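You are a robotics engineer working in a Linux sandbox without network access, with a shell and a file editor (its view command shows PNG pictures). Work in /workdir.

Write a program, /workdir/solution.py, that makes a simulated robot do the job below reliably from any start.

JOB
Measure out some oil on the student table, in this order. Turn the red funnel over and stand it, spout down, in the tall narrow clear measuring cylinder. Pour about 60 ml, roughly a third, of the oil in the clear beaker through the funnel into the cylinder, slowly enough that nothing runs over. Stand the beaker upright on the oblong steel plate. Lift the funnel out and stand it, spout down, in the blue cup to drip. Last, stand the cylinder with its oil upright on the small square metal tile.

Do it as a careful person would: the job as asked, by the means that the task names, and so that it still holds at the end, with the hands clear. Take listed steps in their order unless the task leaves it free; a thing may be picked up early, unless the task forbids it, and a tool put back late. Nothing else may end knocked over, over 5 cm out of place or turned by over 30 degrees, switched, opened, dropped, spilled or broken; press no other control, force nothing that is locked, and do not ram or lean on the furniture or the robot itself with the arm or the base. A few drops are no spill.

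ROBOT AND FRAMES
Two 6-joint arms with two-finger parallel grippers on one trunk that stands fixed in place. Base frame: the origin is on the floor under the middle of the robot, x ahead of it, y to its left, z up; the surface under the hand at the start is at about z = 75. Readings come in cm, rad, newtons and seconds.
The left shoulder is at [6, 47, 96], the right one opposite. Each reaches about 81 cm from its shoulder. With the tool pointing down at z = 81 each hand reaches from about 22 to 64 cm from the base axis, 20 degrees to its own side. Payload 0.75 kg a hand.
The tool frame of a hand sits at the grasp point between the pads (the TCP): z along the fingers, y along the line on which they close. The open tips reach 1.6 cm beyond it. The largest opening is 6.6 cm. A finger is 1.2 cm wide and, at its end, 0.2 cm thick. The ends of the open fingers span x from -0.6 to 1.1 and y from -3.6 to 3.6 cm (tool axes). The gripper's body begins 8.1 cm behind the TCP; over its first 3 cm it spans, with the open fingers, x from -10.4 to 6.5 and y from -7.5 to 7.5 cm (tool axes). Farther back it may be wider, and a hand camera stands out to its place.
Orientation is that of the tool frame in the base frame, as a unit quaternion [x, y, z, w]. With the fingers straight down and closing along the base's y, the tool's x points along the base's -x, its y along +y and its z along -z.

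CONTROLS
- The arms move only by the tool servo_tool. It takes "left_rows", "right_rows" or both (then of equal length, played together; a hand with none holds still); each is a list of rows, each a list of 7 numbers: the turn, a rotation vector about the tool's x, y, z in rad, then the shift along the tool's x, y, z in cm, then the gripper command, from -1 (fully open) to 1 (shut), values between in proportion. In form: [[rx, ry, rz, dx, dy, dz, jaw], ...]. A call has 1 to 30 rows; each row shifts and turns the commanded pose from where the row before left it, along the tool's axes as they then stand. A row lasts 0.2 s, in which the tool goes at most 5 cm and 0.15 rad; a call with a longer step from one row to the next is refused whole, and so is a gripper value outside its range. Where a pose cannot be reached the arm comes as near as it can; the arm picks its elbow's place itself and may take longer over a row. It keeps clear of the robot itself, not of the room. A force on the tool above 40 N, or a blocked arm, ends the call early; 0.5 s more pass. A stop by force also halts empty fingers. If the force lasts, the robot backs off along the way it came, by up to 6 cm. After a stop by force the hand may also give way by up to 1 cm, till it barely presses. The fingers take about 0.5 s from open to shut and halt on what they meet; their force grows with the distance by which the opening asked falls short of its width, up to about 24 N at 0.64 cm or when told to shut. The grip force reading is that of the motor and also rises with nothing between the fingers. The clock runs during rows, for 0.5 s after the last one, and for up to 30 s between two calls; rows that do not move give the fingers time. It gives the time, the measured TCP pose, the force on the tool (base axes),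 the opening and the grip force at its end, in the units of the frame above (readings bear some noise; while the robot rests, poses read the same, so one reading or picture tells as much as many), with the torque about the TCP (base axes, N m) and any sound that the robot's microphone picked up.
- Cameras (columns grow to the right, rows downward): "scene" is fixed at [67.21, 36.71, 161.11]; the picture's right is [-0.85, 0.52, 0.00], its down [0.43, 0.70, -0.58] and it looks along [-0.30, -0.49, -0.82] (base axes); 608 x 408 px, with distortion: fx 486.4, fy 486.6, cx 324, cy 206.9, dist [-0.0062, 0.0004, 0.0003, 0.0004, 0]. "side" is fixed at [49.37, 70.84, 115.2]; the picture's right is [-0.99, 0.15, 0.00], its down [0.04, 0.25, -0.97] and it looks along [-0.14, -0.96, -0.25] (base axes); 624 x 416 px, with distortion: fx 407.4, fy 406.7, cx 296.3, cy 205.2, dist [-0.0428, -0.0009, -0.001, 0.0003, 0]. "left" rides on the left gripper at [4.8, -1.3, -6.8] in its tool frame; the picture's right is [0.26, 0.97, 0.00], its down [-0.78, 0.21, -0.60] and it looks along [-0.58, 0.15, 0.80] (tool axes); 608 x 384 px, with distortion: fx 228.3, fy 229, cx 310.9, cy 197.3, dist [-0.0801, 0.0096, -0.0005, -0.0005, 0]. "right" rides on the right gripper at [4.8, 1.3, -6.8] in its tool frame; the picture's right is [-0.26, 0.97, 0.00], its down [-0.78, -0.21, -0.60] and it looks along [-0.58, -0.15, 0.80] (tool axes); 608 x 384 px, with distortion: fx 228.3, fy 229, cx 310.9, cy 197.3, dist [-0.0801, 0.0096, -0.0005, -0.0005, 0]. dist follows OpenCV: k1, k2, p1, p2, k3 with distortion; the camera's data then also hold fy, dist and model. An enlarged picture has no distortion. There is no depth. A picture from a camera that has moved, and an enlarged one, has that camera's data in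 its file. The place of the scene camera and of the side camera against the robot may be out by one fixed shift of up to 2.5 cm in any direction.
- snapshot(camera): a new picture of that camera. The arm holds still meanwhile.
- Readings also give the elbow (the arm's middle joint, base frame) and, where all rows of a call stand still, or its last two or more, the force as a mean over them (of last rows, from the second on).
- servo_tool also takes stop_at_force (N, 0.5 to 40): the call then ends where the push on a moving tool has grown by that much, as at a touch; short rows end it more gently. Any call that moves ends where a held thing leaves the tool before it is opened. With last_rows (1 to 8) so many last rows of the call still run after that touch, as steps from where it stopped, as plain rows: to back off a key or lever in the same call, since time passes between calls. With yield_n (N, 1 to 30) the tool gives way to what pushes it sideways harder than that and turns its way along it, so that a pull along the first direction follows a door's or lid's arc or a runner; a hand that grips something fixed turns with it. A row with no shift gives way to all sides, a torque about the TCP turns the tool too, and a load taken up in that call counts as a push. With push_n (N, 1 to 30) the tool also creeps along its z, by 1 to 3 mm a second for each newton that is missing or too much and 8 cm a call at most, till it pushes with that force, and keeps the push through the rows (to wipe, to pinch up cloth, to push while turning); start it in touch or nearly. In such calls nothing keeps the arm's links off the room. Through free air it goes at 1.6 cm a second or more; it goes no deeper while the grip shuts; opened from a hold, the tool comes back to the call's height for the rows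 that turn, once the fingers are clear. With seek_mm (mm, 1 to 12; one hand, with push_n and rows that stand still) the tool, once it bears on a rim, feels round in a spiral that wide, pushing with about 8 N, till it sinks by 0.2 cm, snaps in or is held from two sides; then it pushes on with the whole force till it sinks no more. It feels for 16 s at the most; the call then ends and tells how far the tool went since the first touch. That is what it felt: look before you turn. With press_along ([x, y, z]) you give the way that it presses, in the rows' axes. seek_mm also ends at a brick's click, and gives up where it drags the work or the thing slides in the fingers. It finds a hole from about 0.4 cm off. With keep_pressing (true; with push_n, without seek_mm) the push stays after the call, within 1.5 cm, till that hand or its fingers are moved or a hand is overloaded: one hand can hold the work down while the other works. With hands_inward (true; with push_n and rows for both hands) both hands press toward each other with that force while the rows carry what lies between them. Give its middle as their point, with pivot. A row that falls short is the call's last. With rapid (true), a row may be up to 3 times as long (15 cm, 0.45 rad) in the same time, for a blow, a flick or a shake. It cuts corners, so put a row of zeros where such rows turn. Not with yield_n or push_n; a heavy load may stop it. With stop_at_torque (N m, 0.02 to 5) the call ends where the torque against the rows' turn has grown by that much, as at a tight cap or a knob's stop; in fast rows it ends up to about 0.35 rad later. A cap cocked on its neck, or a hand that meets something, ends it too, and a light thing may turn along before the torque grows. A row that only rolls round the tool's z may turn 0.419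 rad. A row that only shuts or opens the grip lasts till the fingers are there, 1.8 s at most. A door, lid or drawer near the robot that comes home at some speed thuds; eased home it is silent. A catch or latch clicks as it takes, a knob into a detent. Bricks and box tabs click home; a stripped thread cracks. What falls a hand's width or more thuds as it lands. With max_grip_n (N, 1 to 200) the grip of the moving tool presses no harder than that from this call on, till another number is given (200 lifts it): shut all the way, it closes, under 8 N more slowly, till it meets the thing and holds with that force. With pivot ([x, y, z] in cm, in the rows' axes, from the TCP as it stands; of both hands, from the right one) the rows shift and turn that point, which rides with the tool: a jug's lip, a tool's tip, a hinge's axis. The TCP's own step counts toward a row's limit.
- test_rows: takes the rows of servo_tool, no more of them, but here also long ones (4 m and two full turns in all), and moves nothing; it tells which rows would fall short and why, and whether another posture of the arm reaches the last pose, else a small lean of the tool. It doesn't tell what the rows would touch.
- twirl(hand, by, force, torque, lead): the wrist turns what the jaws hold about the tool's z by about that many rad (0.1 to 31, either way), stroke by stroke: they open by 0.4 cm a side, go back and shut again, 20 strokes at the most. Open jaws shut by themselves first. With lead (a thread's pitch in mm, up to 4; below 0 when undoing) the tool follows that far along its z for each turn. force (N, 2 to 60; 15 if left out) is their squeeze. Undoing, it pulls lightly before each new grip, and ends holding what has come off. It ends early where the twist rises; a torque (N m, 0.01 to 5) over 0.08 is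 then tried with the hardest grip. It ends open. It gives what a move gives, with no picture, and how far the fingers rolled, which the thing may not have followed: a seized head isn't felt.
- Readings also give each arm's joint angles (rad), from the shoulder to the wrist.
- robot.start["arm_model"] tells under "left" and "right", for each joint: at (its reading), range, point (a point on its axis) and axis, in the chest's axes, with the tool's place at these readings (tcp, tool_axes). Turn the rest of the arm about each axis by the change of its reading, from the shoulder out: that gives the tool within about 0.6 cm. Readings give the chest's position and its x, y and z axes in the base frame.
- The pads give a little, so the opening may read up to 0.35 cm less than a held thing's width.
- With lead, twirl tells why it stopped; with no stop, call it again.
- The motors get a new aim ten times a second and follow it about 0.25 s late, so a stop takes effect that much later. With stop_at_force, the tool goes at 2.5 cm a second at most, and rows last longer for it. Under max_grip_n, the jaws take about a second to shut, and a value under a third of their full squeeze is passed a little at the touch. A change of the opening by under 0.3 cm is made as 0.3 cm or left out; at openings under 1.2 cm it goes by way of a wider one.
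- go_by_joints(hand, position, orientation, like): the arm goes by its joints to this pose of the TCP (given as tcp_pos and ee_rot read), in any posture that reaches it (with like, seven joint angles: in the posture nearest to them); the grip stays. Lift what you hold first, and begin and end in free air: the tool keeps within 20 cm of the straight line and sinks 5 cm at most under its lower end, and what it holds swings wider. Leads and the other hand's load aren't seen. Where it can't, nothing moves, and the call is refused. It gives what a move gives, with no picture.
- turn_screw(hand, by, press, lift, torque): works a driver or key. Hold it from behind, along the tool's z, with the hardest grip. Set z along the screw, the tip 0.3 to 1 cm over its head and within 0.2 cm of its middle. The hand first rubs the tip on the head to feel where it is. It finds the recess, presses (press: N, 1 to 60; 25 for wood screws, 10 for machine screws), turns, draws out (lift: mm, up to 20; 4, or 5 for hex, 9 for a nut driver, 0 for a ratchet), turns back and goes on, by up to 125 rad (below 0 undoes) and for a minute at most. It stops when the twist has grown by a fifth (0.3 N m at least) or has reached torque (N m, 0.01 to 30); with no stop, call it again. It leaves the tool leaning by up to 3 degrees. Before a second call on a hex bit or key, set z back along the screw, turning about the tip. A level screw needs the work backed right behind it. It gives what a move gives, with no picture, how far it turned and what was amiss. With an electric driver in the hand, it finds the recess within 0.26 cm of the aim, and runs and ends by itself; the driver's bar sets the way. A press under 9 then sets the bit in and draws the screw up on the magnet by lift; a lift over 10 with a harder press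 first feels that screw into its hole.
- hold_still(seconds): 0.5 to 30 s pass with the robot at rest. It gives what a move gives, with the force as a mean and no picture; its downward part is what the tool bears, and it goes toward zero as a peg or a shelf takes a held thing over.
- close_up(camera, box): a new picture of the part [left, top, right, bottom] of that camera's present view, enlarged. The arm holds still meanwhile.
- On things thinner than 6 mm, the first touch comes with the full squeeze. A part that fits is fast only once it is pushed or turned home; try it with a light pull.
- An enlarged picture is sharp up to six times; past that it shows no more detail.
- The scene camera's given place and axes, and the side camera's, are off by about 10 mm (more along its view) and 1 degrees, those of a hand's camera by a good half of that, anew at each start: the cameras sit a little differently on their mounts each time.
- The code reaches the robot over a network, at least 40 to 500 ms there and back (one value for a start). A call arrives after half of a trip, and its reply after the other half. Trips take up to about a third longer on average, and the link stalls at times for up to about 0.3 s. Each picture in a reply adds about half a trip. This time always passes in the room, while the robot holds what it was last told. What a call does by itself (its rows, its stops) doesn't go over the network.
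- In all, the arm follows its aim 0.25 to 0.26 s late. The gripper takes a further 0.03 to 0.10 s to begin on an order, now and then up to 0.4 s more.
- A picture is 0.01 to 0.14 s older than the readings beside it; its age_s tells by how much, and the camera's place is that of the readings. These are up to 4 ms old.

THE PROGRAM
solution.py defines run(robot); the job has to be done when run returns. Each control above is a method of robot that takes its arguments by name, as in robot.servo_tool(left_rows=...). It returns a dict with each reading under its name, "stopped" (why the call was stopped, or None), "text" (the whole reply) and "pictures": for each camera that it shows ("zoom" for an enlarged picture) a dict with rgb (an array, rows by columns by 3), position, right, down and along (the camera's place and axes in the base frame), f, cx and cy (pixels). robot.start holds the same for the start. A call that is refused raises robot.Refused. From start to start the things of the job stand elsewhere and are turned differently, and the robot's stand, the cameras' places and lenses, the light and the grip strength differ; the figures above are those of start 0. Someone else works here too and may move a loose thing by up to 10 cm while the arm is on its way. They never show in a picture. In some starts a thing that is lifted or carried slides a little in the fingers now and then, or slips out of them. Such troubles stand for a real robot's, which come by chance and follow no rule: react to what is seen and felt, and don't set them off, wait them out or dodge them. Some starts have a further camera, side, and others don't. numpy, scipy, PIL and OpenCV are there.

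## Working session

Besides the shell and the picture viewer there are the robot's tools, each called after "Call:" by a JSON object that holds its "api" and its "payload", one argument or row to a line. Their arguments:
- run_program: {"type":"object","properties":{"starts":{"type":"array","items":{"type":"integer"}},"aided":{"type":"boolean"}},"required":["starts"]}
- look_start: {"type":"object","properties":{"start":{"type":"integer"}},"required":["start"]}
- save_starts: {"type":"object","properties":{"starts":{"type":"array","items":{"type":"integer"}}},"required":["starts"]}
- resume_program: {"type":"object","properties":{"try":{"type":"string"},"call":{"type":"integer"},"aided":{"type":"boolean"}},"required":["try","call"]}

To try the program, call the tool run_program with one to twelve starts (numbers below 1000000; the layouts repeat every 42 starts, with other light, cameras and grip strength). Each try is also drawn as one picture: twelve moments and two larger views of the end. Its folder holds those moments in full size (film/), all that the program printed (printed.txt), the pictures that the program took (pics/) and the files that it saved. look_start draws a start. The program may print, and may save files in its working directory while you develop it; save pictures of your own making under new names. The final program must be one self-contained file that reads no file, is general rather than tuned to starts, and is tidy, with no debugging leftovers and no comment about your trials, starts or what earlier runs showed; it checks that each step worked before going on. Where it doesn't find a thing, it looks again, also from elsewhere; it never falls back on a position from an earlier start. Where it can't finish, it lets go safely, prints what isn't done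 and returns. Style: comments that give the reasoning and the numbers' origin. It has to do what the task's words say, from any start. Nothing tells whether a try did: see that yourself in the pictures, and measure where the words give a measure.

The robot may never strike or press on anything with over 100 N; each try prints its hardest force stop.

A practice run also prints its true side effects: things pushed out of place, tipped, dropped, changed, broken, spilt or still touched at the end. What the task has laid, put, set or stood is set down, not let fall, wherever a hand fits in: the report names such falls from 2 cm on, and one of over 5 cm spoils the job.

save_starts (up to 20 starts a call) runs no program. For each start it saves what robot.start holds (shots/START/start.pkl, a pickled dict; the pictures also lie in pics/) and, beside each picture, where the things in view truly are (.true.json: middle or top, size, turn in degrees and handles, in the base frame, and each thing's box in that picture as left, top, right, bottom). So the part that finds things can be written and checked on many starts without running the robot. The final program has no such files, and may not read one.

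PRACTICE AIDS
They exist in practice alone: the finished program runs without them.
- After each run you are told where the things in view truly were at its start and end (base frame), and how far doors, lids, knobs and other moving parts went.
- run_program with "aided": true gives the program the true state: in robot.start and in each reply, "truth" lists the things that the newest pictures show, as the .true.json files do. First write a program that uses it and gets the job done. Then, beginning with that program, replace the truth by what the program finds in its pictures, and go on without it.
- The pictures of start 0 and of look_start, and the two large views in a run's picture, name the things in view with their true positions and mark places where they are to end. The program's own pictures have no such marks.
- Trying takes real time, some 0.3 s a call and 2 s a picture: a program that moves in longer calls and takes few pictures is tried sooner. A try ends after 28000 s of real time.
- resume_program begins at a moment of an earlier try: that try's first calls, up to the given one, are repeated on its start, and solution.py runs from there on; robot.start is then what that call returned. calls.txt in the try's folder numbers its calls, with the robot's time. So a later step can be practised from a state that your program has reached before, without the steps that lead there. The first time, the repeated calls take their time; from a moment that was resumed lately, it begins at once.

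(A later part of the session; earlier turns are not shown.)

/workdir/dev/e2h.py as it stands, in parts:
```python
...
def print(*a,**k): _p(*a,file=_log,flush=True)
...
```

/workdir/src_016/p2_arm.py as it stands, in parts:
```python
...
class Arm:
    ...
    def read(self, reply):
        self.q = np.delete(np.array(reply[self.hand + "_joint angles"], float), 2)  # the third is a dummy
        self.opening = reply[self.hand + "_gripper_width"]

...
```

Call:
{"api": "run_program", "payload": {
  "starts": [410,411,412,413,414,415,416,417,418,419],
  "aided": true
}}

```text
start 410: the program ran to its end; ended at 853 s after 349 calls; force stops 0; side effects: cylinder glass tipped; spilled 67 ml or g; cylinder glass is still touched; something was spilt; picture: runs/025_start410/film.png
truly, at the start (base frame, cm): funnel middle [34.5, -11.0, 81.2], turned 180.0 degrees; measuring cylinder middle [51.0, -1.1, 83.5], turned -76.0 degrees; fresh oil beaker middle [34.1, 18.9, 79.5], turned 3.0 degrees; steel slide plate middle [58.3, 19.7, 75.6], turned 125.0 degrees; condensate cup middle [59.1, -14.0, 79.5], turned 91.0 degrees; polished metal tile middle [30.9, 8.5, 75.4], turned -124.0 degrees
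truly, at the end (base frame, cm): funnel middle [59.8, -14.8, 82.0], turned -56.0 degrees; measuring cylinder middle [32.7, 1.9, 107.5], turned -119.0 degrees; valve stand middle [774.2, -213.7, 115.4], turned -90.0 degrees; fresh oil beaker middle [58.5, 19.5, 80.7], turned -21.0 degrees; steel slide plate middle [58.3, 19.7, 75.6], turned 125.0 degrees; condensate cup middle [59.3, -14.0, 79.5], turned 91.0 degrees; polished metal tile middle [29.7, 0.5, 75.4], turned -120.0 degrees; index card middle [38.0, 52.0, 75.1], turned -86.0 degrees
inject ghost ['cylinder'] 5.9
Trouble: not seen in place: cylinder
Trouble: not seen in place: tile
inject ghost ['funnel', 'cylinder'] 8.8
Trouble: not seen in place: funnel
Poured about 64 ml. All is done.
END {'funnel': [59.8, -14.8, 82.0], 'cylinder': [29.9, 0.5, 84.4], 'beaker': [58.5, 19.5, 80.7], 'cup': [59.3, -14.0, 79.5], 'plate': [58.3, 19.7, 75.6], 'tile': [29.7, 0.5, 75.4]}
tipped 153

start 411: the program ran to its end; ended at 692 s after 308 calls; force stops 0; side effects: cylinder glass tipped; spilled 64 ml or g; cylinder glass is still touched; something was spilt; picture: runs/025_start411/film.png
truly, at the start (base frame, cm): funnel middle [50.3, -12.4, 81.2], turned -55.0 degrees; measuring cylinder middle [31.7, 7.1, 83.5], turned -177.0 degrees; fresh oil beaker middle [43.8, 28.6, 79.5], turned 36.0 degrees; steel slide plate middle [58.3, 16.1, 75.6], turned -179.0 degrees; condensate cup middle [51.8, 5.3, 79.5], turned 43.0 degrees; polished metal tile middle [40.2, 17.7, 75.4], turned 100.0 degrees
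truly, at the end (base frame, cm): funnel middle [50.8, 5.1, 82.0], turned -174.0 degrees; measuring cylinder middle [40.5, 15.4, 107.2], turned 106.0 degrees; valve stand middle [769.3, -213.5, 115.4], turned -90.0 degrees; fresh oil beaker middle [58.6, 15.9, 80.7], turned 32.0 degrees; steel slide plate middle [58.3, 16.1, 75.6], turned -179.0 degrees; condensate cup middle [51.8, 5.3, 79.5], turned 43.0 degrees; polished metal tile middle [40.2, 17.7, 75.4], turned 100.0 degrees; index card middle [50.0, 50.0, 75.1], turned -96.0 degrees; index card middle [33.0, 52.0, 75.1], turned -86.0 degrees
inject ghost ['beaker'] 3.3
Trouble: the beaker has moved
inject ghost ['funnel', 'cylinder'] 8.4
Trouble: not seen in place: cylinder, funnel
inject ghost ['tile'] 3.5
Trouble: not seen in place: tile
Poured about 61 ml. All is done.
END {'funnel': [50.8, 5.1, 82.0], 'cylinder': [40.5, 17.7, 84.4], 'beaker': [58.6, 15.9, 80.7], 'cup': [51.8, 5.3, 79.5], 'plate': [58.3, 16.1, 75.6], 'tile': [40.2, 17.7, 75.4]}
tipped 155

start 412: the program ran to its end; ended at 679 s after 315 calls; force stops 0; side effects: cylinder glass tipped; spilled 60 ml or g; cylinder glass is still touched; something was spilt; picture: runs/025_start412/film.png
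truly, at the start (base frame, cm): funnel middle [40.9, -21.4, 81.2], turned -110.0 degrees; measuring cylinder middle [43.4, -8.2, 83.5], turned 83.0 degrees; fresh oil beaker middle [33.6, 3.7, 79.5], turned -65.0 degrees; steel slide plate middle [53.6, 18.6, 75.6], turned -7.0 degrees; condensate cup middle [62.2, -6.3, 79.5], turned -90.0 degrees; polished metal tile middle [30.7, -7.4, 75.4], turned 165.0 degrees
truly, at the end (base frame, cm): funnel middle [61.3, -6.3, 81.9], turned -177.0 degrees; measuring cylinder middle [32.0, -7.8, 105.3], turned 118.0 degrees; valve stand middle [774.3, -213.5, 115.4], turned -90.0 degrees; fresh oil beaker middle [53.9, 18.7, 80.7], turned -39.0 degrees; steel slide plate middle [53.6, 18.6, 75.6], turned -7.0 degrees; condensate cup middle [62.2, -6.2, 79.5], turned -90.0 degrees; polished metal tile middle [30.7, -7.4, 75.4], turned 165.0 degrees; exercise sheet middle [45.0, -46.0, 75.0], its own corners [[28.8, -37.7, 75.0], [31.8, -58.5, 75.0], [61.2, -54.3, 75.0], [58.2, -33.5, 75.0]], 100% lying open
inject ghost ['beaker'] 6.1
Trouble: not seen in place: beaker
inject misread
inject ghost ['plate'] 7.4
Trouble: not seen in place: plate
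inject ghost ['cup'] 5.7
Trouble: not seen in place: cup
Poured about 58 ml. All is done.
END {'funnel': [61.3, -6.3, 81.9], 'cylinder': [30.9, -7.2, 84.4], 'beaker': [53.9, 18.7, 80.7], 'cup': [62.2, -6.2, 79.5], 'plate': [53.6, 18.6, 75.6], 'tile': [30.7, -7.4, 75.4]}
tipped 155

start 413: the program ran to its end; ended at 648 s after 299 calls; force stops 0; side effects: cylinder glass tipped; spilled 62 ml or g; cylinder glass is still touched; something was spilt; picture: runs/025_start413/film.png
truly, at the start (base frame, cm): funnel middle [37.5, -18.4, 81.2], turned 173.0 degrees; measuring cylinder middle [43.7, 2.8, 83.5], turned -37.0 degrees; fresh oil beaker middle [27.8, 11.8, 79.5], turned 144.0 degrees; steel slide plate middle [52.4, 16.3, 75.6], turned -25.0 degrees; condensate cup middle [61.8, 0.4, 79.5], turned 51.0 degrees; polished metal tile middle [28.7, -1.0, 75.4], turned 108.0 degrees
truly, at the end (base frame, cm): funnel middle [61.3, -0.5, 82.0], turned -129.0 degrees; measuring cylinder middle [30.7, 0.6, 104.2], turned -159.0 degrees; valve stand middle [769.2, -223.7, 115.4], turned -90.0 degrees; fresh oil beaker middle [52.6, 16.1, 80.7], turned -154.0 degrees; steel slide plate middle [52.4, 16.3, 75.6], turned -25.0 degrees; condensate cup middle [61.8, 0.3, 79.5], turned 52.0 degrees; polished metal tile middle [28.7, -1.0, 75.4], turned 108.0 degrees; index card middle [33.0, 42.0, 75.1], turned -86.0 degrees; index card middle [50.0, 40.0, 75.1], turned -96.0 degrees
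inject ghost ['funnel', 'cylinder'] 5.2
Trouble: not seen in place: cylinder, funnel
inject ghost ['cup'] 9.6
Trouble: not seen in place: cup
inject slide
Trouble: the cylinder has moved
Poured about 59 ml. All is done.
END {'funnel': [61.3, -0.5, 82.0], 'cylinder': [29.1, -0.9, 84.4], 'beaker': [52.6, 16.1, 80.7], 'cup': [61.8, 0.3, 79.5], 'plate': [52.4, 16.3, 75.6], 'tile': [28.7, -1.0, 75.4]}
tipped 142

start 414: the program ran to its end; ended at 684 s after 298 calls; force stops 0; side effects: cylinder glass tipped; spilled 60 ml or g; cylinder glass is still touched; something was spilt; picture: runs/025_start414/film.png
truly, at the start (base frame, cm): funnel middle [40.9, -18.8, 81.2], turned -96.0 degrees; measuring cylinder middle [44.8, -5.8, 83.5], turned 47.0 degrees; fresh oil beaker middle [35.7, 17.5, 79.5], turned 161.0 degrees; steel slide plate middle [56.8, 11.6, 75.6], turned -100.0 degrees; condensate cup middle [55.9, -8.9, 79.5], turned 59.0 degrees; polished metal tile middle [30.2, 3.0, 75.4], turned 122.0 degrees
truly, at the end (base frame, cm): funnel middle [54.9, -9.1, 82.0], turned -166.0 degrees; measuring cylinder middle [31.4, 3.4, 105.0], turned 143.0 degrees; fresh oil beaker middle [57.4, 11.4, 80.7], turned -153.0 degrees; steel slide plate middle [56.8, 11.6, 75.6], turned -100.0 degrees; condensate cup middle [55.9, -8.9, 79.5], turned 59.0 degrees; polished metal tile middle [30.2, 3.0, 75.4], turned 122.0 degrees; index card middle [33.0, 42.0, 75.1], turned -86.0 degrees; index card middle [50.0, 40.0, 75.1], turned -96.0 degrees
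inject misread
Poured about 58 ml. All is done.
END {'funnel': [54.9, -9.1, 82.0], 'cylinder': [30.5, 2.7, 84.4], 'beaker': [57.4, 11.4, 80.7], 'cup': [55.9, -8.9, 79.5], 'plate': [56.8, 11.6, 75.6], 'tile': [30.2, 3.0, 75.4]}
tipped 156

start 415: the program ran to its end; ended at 727 s after 311 calls; force stops 0; side effects: cylinder glass tipped; spilled 63 ml or g; cylinder glass is still touched; something was spilt; picture: runs/025_start415/film.png
truly, at the start (base frame, cm): funnel middle [36.7, -10.1, 81.2], turned 123.0 degrees; measuring cylinder middle [44.7, 8.0, 83.5], turned 83.0 degrees; fresh oil beaker middle [45.6, 18.6, 79.5], turned 159.0 degrees; steel slide plate middle [58.4, 18.9, 75.6], turned 67.0 degrees; condensate cup middle [53.1, -6.4, 79.5], turned 132.0 degrees; polished metal tile middle [35.9, 4.5, 75.4], turned 61.0 degrees
truly, at the end (base frame, cm): funnel middle [53.9, -7.1, 82.0], turned -38.0 degrees; measuring cylinder middle [35.0, 6.0, 104.8], turned 38.0 degrees; fresh oil beaker middle [58.8, 18.9, 80.7], turned 145.0 degrees; steel slide plate middle [58.4, 18.9, 75.6], turned 67.0 degrees; condensate cup middle [53.1, -6.4, 79.5], turned 132.0 degrees; polished metal tile middle [35.9, 4.5, 75.4], turned 61.0 degrees
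inject misread
inject ghost ['plate'] 6.5
Trouble: not seen in place: plate
inject slide
Trouble: the cylinder has moved
Poured about 61 ml. All is done.
END {'funnel': [53.9, -7.1, 82.0], 'cylinder': [35.6, 4.4, 84.4], 'beaker': [58.8, 18.9, 80.7], 'cup': [53.1, -6.4, 79.5], 'plate': [58.4, 18.9, 75.6], 'tile': [35.9, 4.5, 75.4]}
tipped 153

start 416: the program ran to its end; ended at 693 s after 293 calls; force stops 0; side effects: cylinder glass tipped; spilled 66 ml or g; cylinder glass is still touched; something was spilt; picture: runs/025_start416/film.png
truly, at the start (base frame, cm): funnel middle [30.1, -3.8, 81.2], turned -115.0 degrees; measuring cylinder middle [42.3, 2.6, 83.5], turned -84.0 degrees; fresh oil beaker middle [42.6, 28.1, 79.5], turned -162.0 degrees; steel slide plate middle [57.0, 30.2, 75.6], turned -40.0 degrees; condensate cup middle [61.2, 11.5, 79.5], turned -172.0 degrees; polished metal tile middle [42.7, 18.0, 75.4], turned 74.0 degrees
truly, at the end (base frame, cm): funnel middle [61.2, 10.4, 82.0], turned -97.0 degrees; measuring cylinder middle [42.7, 16.5, 104.9], turned 2.0 degrees; valve stand middle [769.2, -213.7, 115.4], turned -90.0 degrees; fresh oil beaker middle [57.1, 30.0, 80.7], turned -106.0 degrees; steel slide plate middle [57.0, 30.2, 75.6], turned -40.0 degrees; condensate cup middle [61.3, 11.4, 79.5], turned -172.0 degrees; polished metal tile middle [42.7, 18.0, 75.4], turned 74.0 degrees; index card middle [50.0, 50.0, 75.1], turned -96.0 degrees; index card middle [33.0, 52.0, 75.1], turned -86.0 degrees
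inject ghost ['funnel'] 8.3
Trouble: not seen in place: funnel
Trouble: not seen in place: funnel
Poured about 63 ml. All is done.
END {'funnel': [61.2, 10.4, 82.0], 'cylinder': [42.9, 17.8, 84.4], 'beaker': [57.1, 30.0, 80.7], 'cup': [61.3, 11.4, 79.5], 'plate': [57.0, 30.2, 75.6], 'tile': [42.7, 18.0, 75.4]}
tipped 153

start 417: the program ran to its end; ended at 727 s after 335 calls; force stops 0; side effects: cylinder glass tipped; spilled 61 ml or g; cylinder glass is still touched; something was spilt; picture: runs/025_start417/film.png
truly, at the start (base frame, cm): funnel middle [37.8, -16.3, 81.2], turned -129.0 degrees; measuring cylinder middle [51.8, 10.6, 83.5], turned -167.0 degrees; fresh oil beaker middle [36.2, 33.3, 79.5], turned 164.0 degrees; steel slide plate middle [57.7, 25.5, 75.6], turned -162.0 degrees; condensate cup middle [56.2, -9.1, 79.5], turned -133.0 degrees; polished metal tile middle [27.2, 9.6, 75.4], turned 80.0 degrees
truly, at the end (base frame, cm): funnel middle [57.3, -9.5, 82.0], turned -17.0 degrees; measuring cylinder middle [28.1, 11.7, 105.1], turned 4.0 degrees; valve stand middle [769.2, -208.7, 115.4], turned -90.0 degrees; fresh oil beaker middle [57.9, 25.5, 80.7], turned 109.0 degrees; steel slide plate middle [57.7, 25.5, 75.6], turned -162.0 degrees; condensate cup middle [56.3, -9.1, 79.5], turned -132.0 degrees; polished metal tile middle [27.2, 9.6, 75.4], turned 80.0 degrees
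inject ghost ['funnel'] 9.8
Trouble: not seen in place: funnel
inject fallen
Trouble: the funnel has slipped out
inject ghost ['funnel', 'cylinder'] 5.5
Trouble: not seen in place: cylinder
inject slide
Trouble: the cylinder has moved
Poured about 59 ml. All is done.
END {'funnel': [57.3, -9.5, 82.0], 'cylinder': [27.1, 9.5, 84.4], 'beaker': [57.9, 25.5, 80.7], 'cup': [56.3, -9.1, 79.5], 'plate': [57.7, 25.5, 75.6], 'tile': [27.2, 9.6, 75.4]}
tipped 139

start 418: the program ran to its end; ended at 606 s after 276 calls; force stops 0; side effects: cylinder glass tipped; spilled 60 ml or g; cylinder glass is still touched; something was spilt; picture: runs/025_start418/film.png
truly, at the start (base frame, cm): funnel middle [35.6, -12.4, 81.2], turned 134.0 degrees; measuring cylinder middle [48.5, 8.6, 83.5], turned -74.0 degrees; fresh oil beaker middle [46.6, 17.9, 79.5], turned 102.0 degrees; steel slide plate middle [59.9, 19.9, 75.6], turned 16.0 degrees; condensate cup middle [52.0, -12.5, 79.5], turned 142.0 degrees; polished metal tile middle [31.6, 9.2, 75.4], turned -92.0 degrees; index card middle [33.0, 42.0, 75.1], turned -86.0 degrees
truly, at the end (base frame, cm): funnel middle [52.9, -13.0, 82.0], turned -29.0 degrees; measuring cylinder middle [33.2, 9.4, 105.2], turned -124.0 degrees; fresh oil beaker middle [60.1, 19.6, 80.7], turned 55.0 degrees; steel slide plate middle [59.9, 19.9, 75.6], turned 16.0 degrees; condensate cup middle [52.0, -12.5, 79.5], turned 142.0 degrees; polished metal tile middle [31.6, 9.2, 75.4], turned -92.0 degrees; index card middle [33.0, 42.0, 75.1], turned -86.0 degrees; index card middle [50.0, 40.0, 75.1], turned -96.0 degrees
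Trouble: the left arm was stopped (it fell short)
Poured about 57 ml. All is done.
END {'funnel': [52.9, -13.0, 82.0], 'cylinder': [31.7, 8.9, 84.4], 'beaker': [60.1, 19.6, 80.7], 'cup': [52.0, -12.5, 79.5], 'plate': [59.9, 19.9, 75.6], 'tile': [31.6, 9.2, 75.4]}
tipped 156

start 419: the program ran to its end; ended at 692 s after 282 calls; force stops 0; side effects: cylinder glass tipped; spilled 62 ml or g; cylinder glass is still touched; something was spilt; picture: runs/025_start419/film.png
truly, at the start (base frame, cm): funnel middle [52.9, -20.0, 81.2], turned -8.0 degrees; measuring cylinder middle [41.5, -7.1, 83.5], turned -15.0 degrees; fresh oil beaker middle [40.5, 5.9, 79.5], turned 32.0 degrees; steel slide plate middle [55.7, 20.0, 75.6], turned -128.0 degrees; condensate cup middle [55.3, 0.0, 79.5], turned -120.0 degrees; polished metal tile middle [26.5, 3.8, 75.4], turned -144.0 degrees
truly, at the end (base frame, cm): funnel middle [55.8, 0.8, 82.0], turned 56.0 degrees; measuring cylinder middle [27.9, 5.5, 104.2], turned 146.0 degrees; fresh oil beaker middle [55.7, 19.6, 80.7], turned 171.0 degrees; steel slide plate middle [55.7, 20.0, 75.6], turned -128.0 degrees; condensate cup middle [55.3, 0.0, 79.5], turned -120.0 degrees; polished metal tile middle [26.5, 3.8, 75.4], turned -144.0 degrees; index card middle [33.0, 52.0, 75.1], turned -86.0 degrees
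inject ghost ['cylinder'] 8.3
Trouble: not seen in place: cylinder
inject ghost ['tile'] 8.6
Trouble: not seen in place: tile
Poured about 58 ml. All is done.
END {'funnel': [55.8, 0.8, 82.0], 'cylinder': [27.0, 3.6, 84.4], 'beaker': [55.7, 19.6, 80.7], 'cup': [55.3, 0.0, 79.5], 'plate': [55.7, 20.0, 75.6], 'tile': [26.5, 3.8, 75.4]}
tipped 142
```

```bash
cd /workdir; cat dev/dbg.py; ls runs/025_start418 | head -30; grep -n -B12 -A8 "TROUBLE" runs/025_start418/log.txt | cut -c1-260
```

```text
# ===== development wrapper =====
import pickle,time,traceback,sys
np.set_printoptions(precision=2,suppress=True,linewidth=220)
_log=open('log.txt','w')
def say(*a): print(*a,file=_log,flush=True)
LONG=dict(zip(['funnel','measuring cylinder','fresh oil beaker','steel slide plate','condensate cup','polished metal tile'],['funnel','cylinder','beaker','plate','cup','tile']))
class Spy:
    def __init__(s,r): s.r=r; s.start=r.start; s.Refused=r.Refused; s.n=0; s.t=0; s.truth={}; s.pics=0; s.note(r.start)
    def note(s,rep):
        s.t=rep.get('time',s.t)
        for t in rep.get('truth',[]):
            if t['name'] in LONG:
                n=LONG[t['name']]; o=s.truth.get(n)
                if o is not None and JOB and n not in JOB[0].world.holder and (np.abs(np.subtract(o['centre'],t['centre'])).max()>0.25 or abs(o['tilt']-t['tilt'])>2): say('   TRUTH',s.n,n,o['centre'],'->',t['centre'],'tilt',t['tilt'],'yaw',o['yaw'],t['yaw'])
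                s.truth[n]=t
        if rep.get('stopped'): say('   STOPPED',s.n,rep['stopped'])
        for l in rep.get('text','').split('\n'):
            if 'sound' in l.lower() or 'heard' in l.lower(): say('   SOUND',s.n,l[:200])
    def __getattr__(s,k):
        def f(**a):
            rep=getattr(s.r,k)(**a); s.n+=1; s.note(rep); return rep
        return f
JOB=[]
_init=Job.__init__
def init(s,robot): _init(s,robot); JOB.append(s)
Job.__init__=init
def centre_of(w,n):
    T=w.pose(n); h=SLAB[n][2]/2 if n in SLAB else PROFILE[n][-1,0]/2
    p=np.array([0,0,h,1.])
    if n=='funnel':
        a=np.angle(np.exp(1j*w.tab_places()).sum()); p[:2]=np.cos(a),np.sin(a)
    return (T@p)[:3],np.degrees(np.arccos(min(1,abs(T[2,2]))))
FITS=[]; VIEWS=[]
_fit=World.fit
def fit(s,view,name,*a,**k):
    f=_fit(s,view,name,*a,**k); f.ok=False; FITS.append(f); return f
World.fit=fit
_acc=World.accept
def acc(s,f): f.ok=True; _acc(s,f)
World.accept=acc
_sight=World.sight
def sight(s,views,name):
    k=len(FITS); r=_sight(s,views,name); FITS[k:]=r; return r
World.sight=sight
def paint(im,f):
    if f.seen<12: return
    for p,n,h in zip(f.pixels,f.normals,getattr(f,'hits',[0]*999)):
        a=tuple(np.round(p*16).astype(int).tolist()); b=tuple(np.round((p+2.5*n)*16).astype(int).tolist())
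        cv2.line(im,a,b,((0,255,0) if f.ok else (255,255,0)) if h else (255,0,255),1,cv2.LINE_AA,4)
def report(s,tag):
    views=[]
    for f in FITS:
        if not any(f.view is v for v in views): views.append(f.view)
    for v in views:
        im=v.rgb.astype(np.uint8); o=''
        for f in FITS:
            if f.view is v:
                paint(im,f)
                if f.share>0.2: o+=f' {f.name[:3]}{"" if f.ok else "!"}{"*" if np.abs(f.doubt).max()>0.3 else ""} {f.matched}/{f.seen}'+(f'(m{np.sqrt(f.change@np.linalg.solve(f.prior,f.change)):.0f})' if f.ok and f.change@np.linalg.solve(f.prior,f.change)>12 else '')
        k=v.number; cv2.imwrite(f'v{k:03d}.jpg',im[...,::-1])
        if tag!='survey': say(f'   v{k} {v.hand[0]}',o)
    FITS.clear(); o=''
    for n,t in s.robot.truth.items():
        if n in s.world.anchor and (n in s.world.holder or tag=='survey'):
            c,tl=centre_of(s.world,n); o+=f' {n[:3]} {c-t["centre"]}'+(f' tilt {tl:.0f}/{t["tilt"]} z{t["foot_top_z"][0]}' if n in s.world.holder else '')
    if o: say('   err',o)
import copy
def wrap_(cls,name,after=None,quiet=False):
    f=getattr(cls,name)
    def g(s,*a,**k):
        if not quiet: say(f'[{s.robot.n} t{s.robot.t:.0f}]',name,*[x for x in a if isinstance(x,(str,float,int))])
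        r=f(s,*a,**k)
        if after: after(s,r,*a)
        return r
    setattr(cls,name,g)
wrap_(Job,'look',lambda s,r,*a:report(s,''),True); wrap_(Job,'survey',lambda s,r,*a:report(s,'survey'))
wrap_(Job,'look_around',lambda s,r,*a:report(s,'survey'))
for n in ['pick','set_down','pass_funnel','pour','dose','recover','let_go','put_away','stand_clear']: wrap_(Job,n)
_gauge=World.gauge_beaker
def gauge(s,*a):
    k=len(FITS); _gauge(s,*a); del FITS[k:]; say('   gauge %.2f'%s.fill['beaker'])
World.gauge_beaker=gauge
_loc=Job.locate
def loc(s,views,name,*a):
    k=len(FITS); _loc(s,views,name,*a); FITS[k:]=[f for f in FITS[k:] if f.ok]
    if s.robot.n>14 or name in s.world.lost: say('   locate',name,'LOST' if name in s.world.lost else s.world.place(name))
Job.locate=loc
wrap_(Job,'follow',lambda s,r,h,p,pace,*a:pace>0.5 and say(f'  [{s.robot.n}] go',h[0],s.arms[h].q,'tcp',s.world.tool(h)[:3,3].round(0),'miss %.2f'%s.arms[h].miss()),True)
wrap_(Job,'grip',lambda s,r,h,w,*a:w==0 and say(f'  [{s.robot.n}] shut',h,s.arms[h].opening,'miss %.2f'%s.arms[h].miss()),True)
_lev=oil_level
def oil_level(world,before,view,known):
    s=JOB[0]; r=_lev(world,before,view,known); T=invert(world.camera(view))@world.pose('cylinder'); tilt=np.arccos(s.world.pose('beaker')[2,2].clip(-1,1)); im=view.rgb.astype(np.uint8)
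    for p in np.vstack([view.project(apply(T,ring(radius('cylinder',z)-WALL,z,np.arange(24)*np.pi/12)[0])) for z in (FLOOR,r)]): cv2.circle(im,tuple(p.round().astype(int).tolist()),1,(0,255,0),-1)
    cv2.imwrite(f'v{view.number:03d}.jpg',im[...,::-1])
    say(f'   [{s.robot.n} t{s.robot.t:.0f}] v{view.number} tilt {np.degrees(tilt):.1f}/{s.robot.truth.get("beaker",{}).get("tilt")} holds {beaker_holds(tilt):.0f} fill {world.fill["beaker"]:.2f} level {r:.2f} ml {np.interp(r-MENISCUS,LEVELS,volumes("cylinder")):.1f}')
    return r
def attempt(s,action):
    try: action(); return True
    except (Trouble,s.robot.Refused) as t:
        report(s,'survey'); say(f'[{s.robot.n}] TROUBLE',t,[f.name for f in traceback.extract_tb(sys.exc_info()[2]) if f.name not in('g','f','attempt','<lambda>')]); print('Trouble:',t); return False
Job.attempt=attempt
DUMP=[]
_view=Job.view
def view(s,hand,picture=None):
    v=_view(s,hand,picture); d={k:x for k,x in v.__dict__.items() if k not in('rgb','brightness','clear','cache')}
    v.number=len(DUMP); cv2.imwrite(f'r{v.number:03d}.png',v.rgb.astype(np.uint8)[...,::-1])
    DUMP.append((s.robot.n,d,copy.deepcopy(s.world.__dict__) if hasattr(s,'world') else None,copy.deepcopy(s.robot.truth)))
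    return v
Job.view=view
_run=run
def run(robot):
    t0=time.time(); c0=time.process_time()
    try: _run(Spy(robot))
    except Exception: say(traceback.format_exc()[-900:]); print('EXC',traceback.format_exc()[-200:])
    pickle.dump(DUMP,open('dump.pkl','wb'))
    import resource; say('real',round(time.time()-t0),'cpu',round(time.process_time()-c0),'MB',resource.getrusage(0).ru_maxrss//1024)
calls.txt
dump.pkl
film
film.png
log.txt
pics
printed.txt
r000.png
r001.png
r002.png
r003.png
r004.png
r005.png
r006.png
r007.png
r008.png
r009.png
r010.png
r011.png
r012.png
r013.png
r014.png
r015.png
r016.png
r017.png
r018.png
r019.png
r020.png
r021.png
r022.png
93-   v55 l  cup 32/32 pla 29/29 cyl 19/21 bea! 28/52
94-   v56 r  fun 44/46 pla 52/52 cyl 47/52 bea 33/52
95-   err  bea [ 0.38  0.31 -0.16] tilt 1/2 z80.6
96-   v57 l  cup 26/26 pla 28/28 cyl 20/23 bea 35/52
97-   v58 r  fun 43/45 pla 42/42 cyl 49/53 bea 39/51
98-   err  bea [ 0.29  0.14 -0.23] tilt 0/1 z77.8
99-[150 t329] let_go beaker
100-   v59 r  fun 42/45 pla 41/41 cyl 52/54 bea 49/61
101-   v60 l  cup 17/19 pla 41/41 cyl 35/39 bea 44/56
102-   v61 r  fun 42/45 pla 42/42 cyl 50/54 bea 58/62
103-[158 t343] pick funnel
104-   err  fun [ 0.39 -0.07  0.09] cyl [ 0.42  0.02 -0.  ] bea [ 0.31 -0.1  -0.01] pla [ 0.48 -0.1  -0.  ] cup [ 0.44 -0.14  0.04] til [ 0.37 -0.13  0.05]
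105:[161] TROUBLE the left arm was stopped (it fell short) ['next_step', 'funnel_into', 'pick', 'pick', 'watch', 'follow', 'follow', 'send']
106-[161 t352] recover
107-[163 t355] pick funnel
108-  [164] go l [ 0.1  -0.03  1.81  0.86  1.17 -1.58] tcp [ 45.  30. 107.] miss 0.13
109-  [166] go r [ 0.52  0.47  1.44  0.94  0.76 -0.92] tcp [51. -9. 98.] miss 0.54
110-   v62 l  cup 17/18 fun 72/74 cyl 43/46 bea 27/37
111-   v63 r  fun 60/60 pla 41/41 cyl 31/39 bea 49/62
112-  [170] go r [0.87 0.43 1.35 0.45 0.6  1.76] tcp [ 42.   3. 101.] miss 0.32
113-   v64 r  cup 47/47 fun 33/37 til 40/40 cyl 24/37
```

```bash
cd /workdir; grep -n -B6 -A10 "TROUBLE" runs/025_start416/log.txt | cut -c1-260
```

```text
9-   v9 r  cup 52/52 pla 52/52 til 40/40 cyl 25/27 bea 54/56
10-  [18] go r [ 0.72  0.35  2.34 -1.   -0.9   0.44] tcp [ 31. -10.  88.] miss 0.32
11-   INJECT ghost ['funnel'] 8.3
12-   v10 r  cup 51/52 fun!* 18/52 pla 52/52 til 35/40 cyl 27/37 bea 58/66
13-   v11 l  cup 52/52 fun! 0/78 til 40/40 cyl 50/50 bea! 13/16
14-   err  fun [-0.98  7.69  0.02] cyl [ 0.75 -0.42  0.  ] bea [ 1.05 -0.38  0.  ] pla [ 1.07 -0.69 -0.01] cup [ 1.14 -0.51 -0.01] til [ 0.95 -0.34  0.05]
15:[20] TROUBLE not seen in place: funnel ['next_step', 'set_up', 'funnel_into', 'pick', 'pick', 'close_in', 'confirm']
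16-[20 t55] recover
17-[25 t69] look_around
18-   locate funnel [31.07 -3.17 75.16]
19-   err  fun [ 0.48 -0.3   0.18] cyl [ 0.73 -0.43  0.01] bea [ 1.04 -0.41 -0.  ] pla [ 1.04 -0.74 -0.01] cup [ 1.12 -0.51 -0.  ] til [ 0.94 -0.34  0.05]
20-[27 t69] pick funnel
21-  [28] go l [ 1.36 -0.11  2.   -0.35  0.94  0.72] tcp [19. 11. 99.] miss 0.20
22-   v14 l  cup 19/19 fun 73/76 pla 26/26 til 40/40 cyl 53/64 bea 61/64
23-   v15 r  cup 52/52 fun 43/43 pla 51/52 til 36/40 cyl 30/43 bea 55/66
24-   TRUTH 32 funnel [30.1, -3.8, 81.2] -> [31.1, 1.4, 81.2] tilt 0 yaw -115.0 -113.0
25-  [32] go r [ 0.69  0.47  2.36 -0.89 -1.14  0.27] tcp [ 30. -11.  87.] miss 0.19
26-   v16 r  cup 52/52 fun!* 17/34 pla 50/52 til 36/40 cyl 32/41 bea 54/64
27-   v17 l  cup 20/20 fun! 4/76 pla 26/26 til 40/40 cyl 57/64 bea 61/64
28-   err  fun [-0.48 -5.55  0.15] cyl [ 0.7  -0.47  0.  ] bea [ 0.98 -0.29 -0.  ] pla [ 1.1  -0.53 -0.01] cup [ 1.01 -0.6   0.02] til [ 0.89 -0.36  0.06]
29:[34] TROUBLE not seen in place: funnel ['next_step', 'set_up', 'funnel_into', 'pick', 'pick', 'close_in', 'confirm']
30-[34 t84] recover
31-[39 t98] look_around
32-   locate funnel [32.07  1.93 75.06]
33-   err  fun [ 0.54 -0.37  0.09] cyl [ 0.67 -0.45  0.  ] bea [ 0.96 -0.29 -0.  ] pla [ 1.09 -0.51 -0.02] cup [ 0.96 -0.59  0.03] til [ 0.88 -0.35  0.06]
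34-[41 t98] pick funnel
35-  [42] go l [ 0.63 -0.07  1.53  0.16  1.58 -0.94] tcp [ 33.  23. 110.] miss 0.10
36-  [44] go r [ 0.56  0.3   2.48 -1.11 -1.1   0.39] tcp [ 29. -15.  89.] miss 0.20
37-   v20 l  cup 52/52 fun 68/78 pla 31/31 til 40/40 cyl 64/64 bea 24/32
38-   v21 r  cup 49/52 fun 47/47 pla 52/52 til 35/40 cyl 30/43 bea 57/66
39-  [47] go r [ 1.42  0.41  1.82 -1.19  0.73  1.85] tcp [27. -0. 90.] miss 0.14
```

```bash
cd /workdir; grep -n -B6 -A12 "TRUTH.*tile" runs/025_start410/log.txt | cut -c1-220; sed -n 156,166p runs/025_start418/calls.txt | cut -c1-300; grep -n "go l" runs/025_start418/log.txt | sed -n 1,30p | cut -c1-200
```

```text
70-   v36 r  cup 41/41 pla 44/44 til 40/40 cyl 42/42 bea 63/66
71-  [88] go l [ 0.45  0.4   2.69 -0.58 -0.94  0.04] tcp [31. 25. 80.] miss 0.22
72-   v37 l  fun 35/35 pla 46/49 til 37/38 bea 44/60
73-   v38 l  pla 34/39 til 30/31 bea 45/60
74-   gauge 5.71
75-   v40 l  pla 30/36 til 21/22 bea 49/60
76:   TRUTH 97 tile [30.9, 8.5, 75.4] -> [29.7, 0.5, 75.4] tilt 0 yaw -124.0 -120.0
77-  [98] shut left 6.36 miss 0.13
78-   v41 l  pla 49/51 til! 0/34 bea 40/50
79-   v42 r  cup 42/42 pla 47/47 til! 0/40 cyl 41/44 bea 53/56
80-   err  bea [0.38 0.62 0.05] tilt 0/0 z79.3
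81-   err  fun [ 0.64  0.38 -0.11] cyl [0.53 0.67 0.01] bea [0.38 0.62 0.05] tilt 0/0 z79.3 pla [ 0.38  0.69 -0.02] cup [0.72 0.66 0.02] til [1.65 8.5  0.05]
82-[101] TROUBLE not seen in place: tile ['next_step', 'pour', 'pick', 'pick', 'check_hold', 'confirm']
83-[101 t236] recover
84-[102 t240] look_around
85-   locate tile [30.18  1.04 75.  ]
86-   err  fun [ 0.63  0.36 -0.11] cyl [0.51 0.64 0.01] bea [0.26 0.53 0.02] tilt 1/1 z79.3 pla [ 0.33  0.63 -0.02] cup [0.73 0.64 0.02] til [0.48 0.54 0.05]
87-   v45 l  pla 50/52 til 40/40 bea 36/50
88-   v46 r  cup 42/42 pla 47/47 til 40/40 cyl 41/44 bea 51/56
156 341.6 s servo_tool
157 341.7 s snapshot
158 343.4 s servo_tool
159 347.9 s servo_tool
160 350.5 s servo_tool
161 351.6 s go_by_joints
162 353.2 s servo_tool
163 354.7 s servo_tool
164 360.1 s servo_tool
165 362.3 s servo_tool
166 364.6 s servo_tool
5:  [13] go l [ 0.95  0.24  1.55  0.17  0.94 -0.52] tcp [33.  5. 99.] miss 0.09
19:  [30] go l [ 0.2  -0.17  1.44  0.81  1.64 -1.29] tcp [ 35.  27. 122.] miss 0.15
24:  [36] go l [ 1.1  -0.12  1.16 -0.23  1.59 -1.29] tcp [ 27.  16. 125.] miss 0.28
37:  [54] go l [ 0.98 -0.04  1.36 -0.15  1.31 -1.4 ] tcp [ 33.  13. 116.] miss 0.30
41:  [57] go l [ 0.74  0.23  1.33  0.01  1.05 -1.71] tcp [ 45.  12. 107.] miss 0.48
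53:  [74] go l [ 1.03  0.33  2.14  0.56 -0.11 -0.84] tcp [32.  7. 85.] miss 0.24
56:  [77] go l [ 0.94  0.52  2.24  0.95 -0.7  -0.43] tcp [41. 19. 80.] miss 0.24
66:  [94] go l [1.07 0.11 2.   0.07 0.13 0.02] tcp [31.  3. 97.] miss 0.40
70:  [97] go l [ 1.    0.25  1.66 -1.01  0.66  1.24] tcp [ 45.   8. 102.] miss 0.35
87:  [134] go l [ 0.49  0.42  1.53 -0.32  0.25  0.18] tcp [62. 20. 99.] miss 0.41
92:  [138] go l [ 0.3   0.75  1.5  -1.74 -0.59  1.18] tcp [61. 20. 83.] miss 0.38
108:  [164] go l [ 0.1  -0.03  1.81  0.86  1.17 -1.58] tcp [ 45.  30. 107.] miss 0.13
121:  [186] go l [ 0.64 -0.29  1.92  0.24  0.99 -0.57] tcp [ 34.  22. 108.] miss 0.06
137:  [209] go l [ 0.65 -0.13  2.06  0.02  0.4  -0.41] tcp [ 42.  20. 102.] miss 0.23
140:  [212] go l [ 0.68  0.41  2.21 -0.25 -0.76  0.05] tcp [44. 13. 89.] miss 0.46
153:  [229] go l [ 0.93  0.23  2.4  -0.18 -0.76  0.02] tcp [32.  9. 92.] miss 0.39
163:  [245] go l [ 0.58 -0.49  1.98  0.06  1.03 -0.21] tcp [ 33.  28. 112.] miss 0.66
168:  [249] go l [ 0.67 -0.32  1.92  0.27  1.17 -0.78] tcp [ 30.  23. 107.] miss 0.45
```

```bash
cd /workdir; cp -r src src_025; cat dev/ed.py; python3 -m pyflakes --version 2>&1 | head -1; awk 'length>120{print FILENAME":"FNR": "$0}' src/*.py; python3 - <<'E'
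import ast,re,collections
s=open('dev/lib.py').read(); t=ast.parse(s)
names=set()
for n in ast.walk(t):
    if isinstance(n,(ast.FunctionDef,ast.ClassDef)): names.add(n.name)
    if isinstance(n,ast.Name) and isinstance(n.ctx,ast.Store): names.add(n.id)
    if isinstance(n,ast.Attribute) and isinstance(n.ctx,ast.Store): names.add(n.attr)
    if isinstance(n,ast.arg): names.add(n.arg)
    if isinstance(n,ast.alias): names.add(n.asname or n.name)
loads=collections.Counter()
for n in ast.walk(t):
    if isinstance(n,ast.Name) and isinstance(n.ctx,ast.Load): loads[n.id]+=1
    if isinstance(n,ast.Attribute) and isinstance(n.ctx,ast.Load): loads[n.attr]+=1
print([n for n in names if not loads[n]])
for f in ast.walk(t):
    if isinstance(f,ast.FunctionDef):
        st={n.id for n in ast.walk(f) if isinstance(n,ast.Name) and isinstance(n.ctx,ast.Store)}|{a.arg for a in f.args.args}
        ld={n.id for n in ast.walk(f) if isinstance(n,ast.Name) and isinstance(n.ctx,ast.Load)}
        u=st-ld-{'_','self'}
        if u: print(f.name,u)
E
```

```text
def sub(f,a,b,n=1):
    f='/workdir/src/'+f if not f.startswith('/') else f
    s=open(f).read(); assert s.count(a)>=1,(f,a); assert n==0 or s.count(a)==n,(f,a,s.count(a)); open(f,'w').write(s.replace(a,b))
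python3.13: No module named pyflakes
src/p4_vision.py:104:         """Offsets along the normals to the best edge within reach, and whether there is one, in units of scale pixels."""
src/p4_vision.py:431:         yaws = np.arange(0, 360, 15) if fallen else {"plate": np.arange(0, 180, 12), "tile": np.arange(0, 90, 15)}.get(name, [0])
src/p5_plan.py:174:         exits = np.array([raised(T @ shift(z=-back), up) for T in tools for back in (0, 4, 9) for up in (0.1, 4, 9, 16, 24)])
src/p5_plan.py:179:         places = tools[0, :3, 3] + share[:, None] * (tools[1, :3, 3] - tools[0, :3, 3]) + rng.uniform(0, 24, (count, 1)) * UP
src/p5_plan.py:275:             return np.where((apart > 5) & (self.gap(q, FULL_OPENING) > 4) & (tools[:, 0, 3] > PLATFORM[0]), merit, -np.inf)
src/p6_job.py:113:             merits -= np.maximum(8 - gap_between(planner.spheres(q, FULL_OPENING), worker.spheres(posture, FULL_OPENING)), 0) / 3
src/p6_job.py:228:             agreeing = (length(places[:, None] - places) < 8) * np.array([max(support, 0.01) for support, _ in found]) ** 3
src/p7_job.py:93:         """Sees where a thing now sits in the fingers, since it may have slid or dropped, and that others are in place."""
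src/p7_job.py:199:         merit_b, qb = take.rate(np.stack([BY_RIM.backed(shown @ pinch, HOVER), shown @ pinch], 1), opening=BY_RIM.opening)
src/p7_job.py:250:         merit[..., planner.gap_to_things(moved_spheres(beaker, surface_spheres("beaker")), ["funnel"]).min(1) < 0.8] = -np.inf
src/p7_job.py:255:         return min(HANDS, key=lambda h: max(length(self.world.place(name) - SHOULDER[h]) for name in ("beaker", "plate")))
['_']
set_down {'grips'}
```

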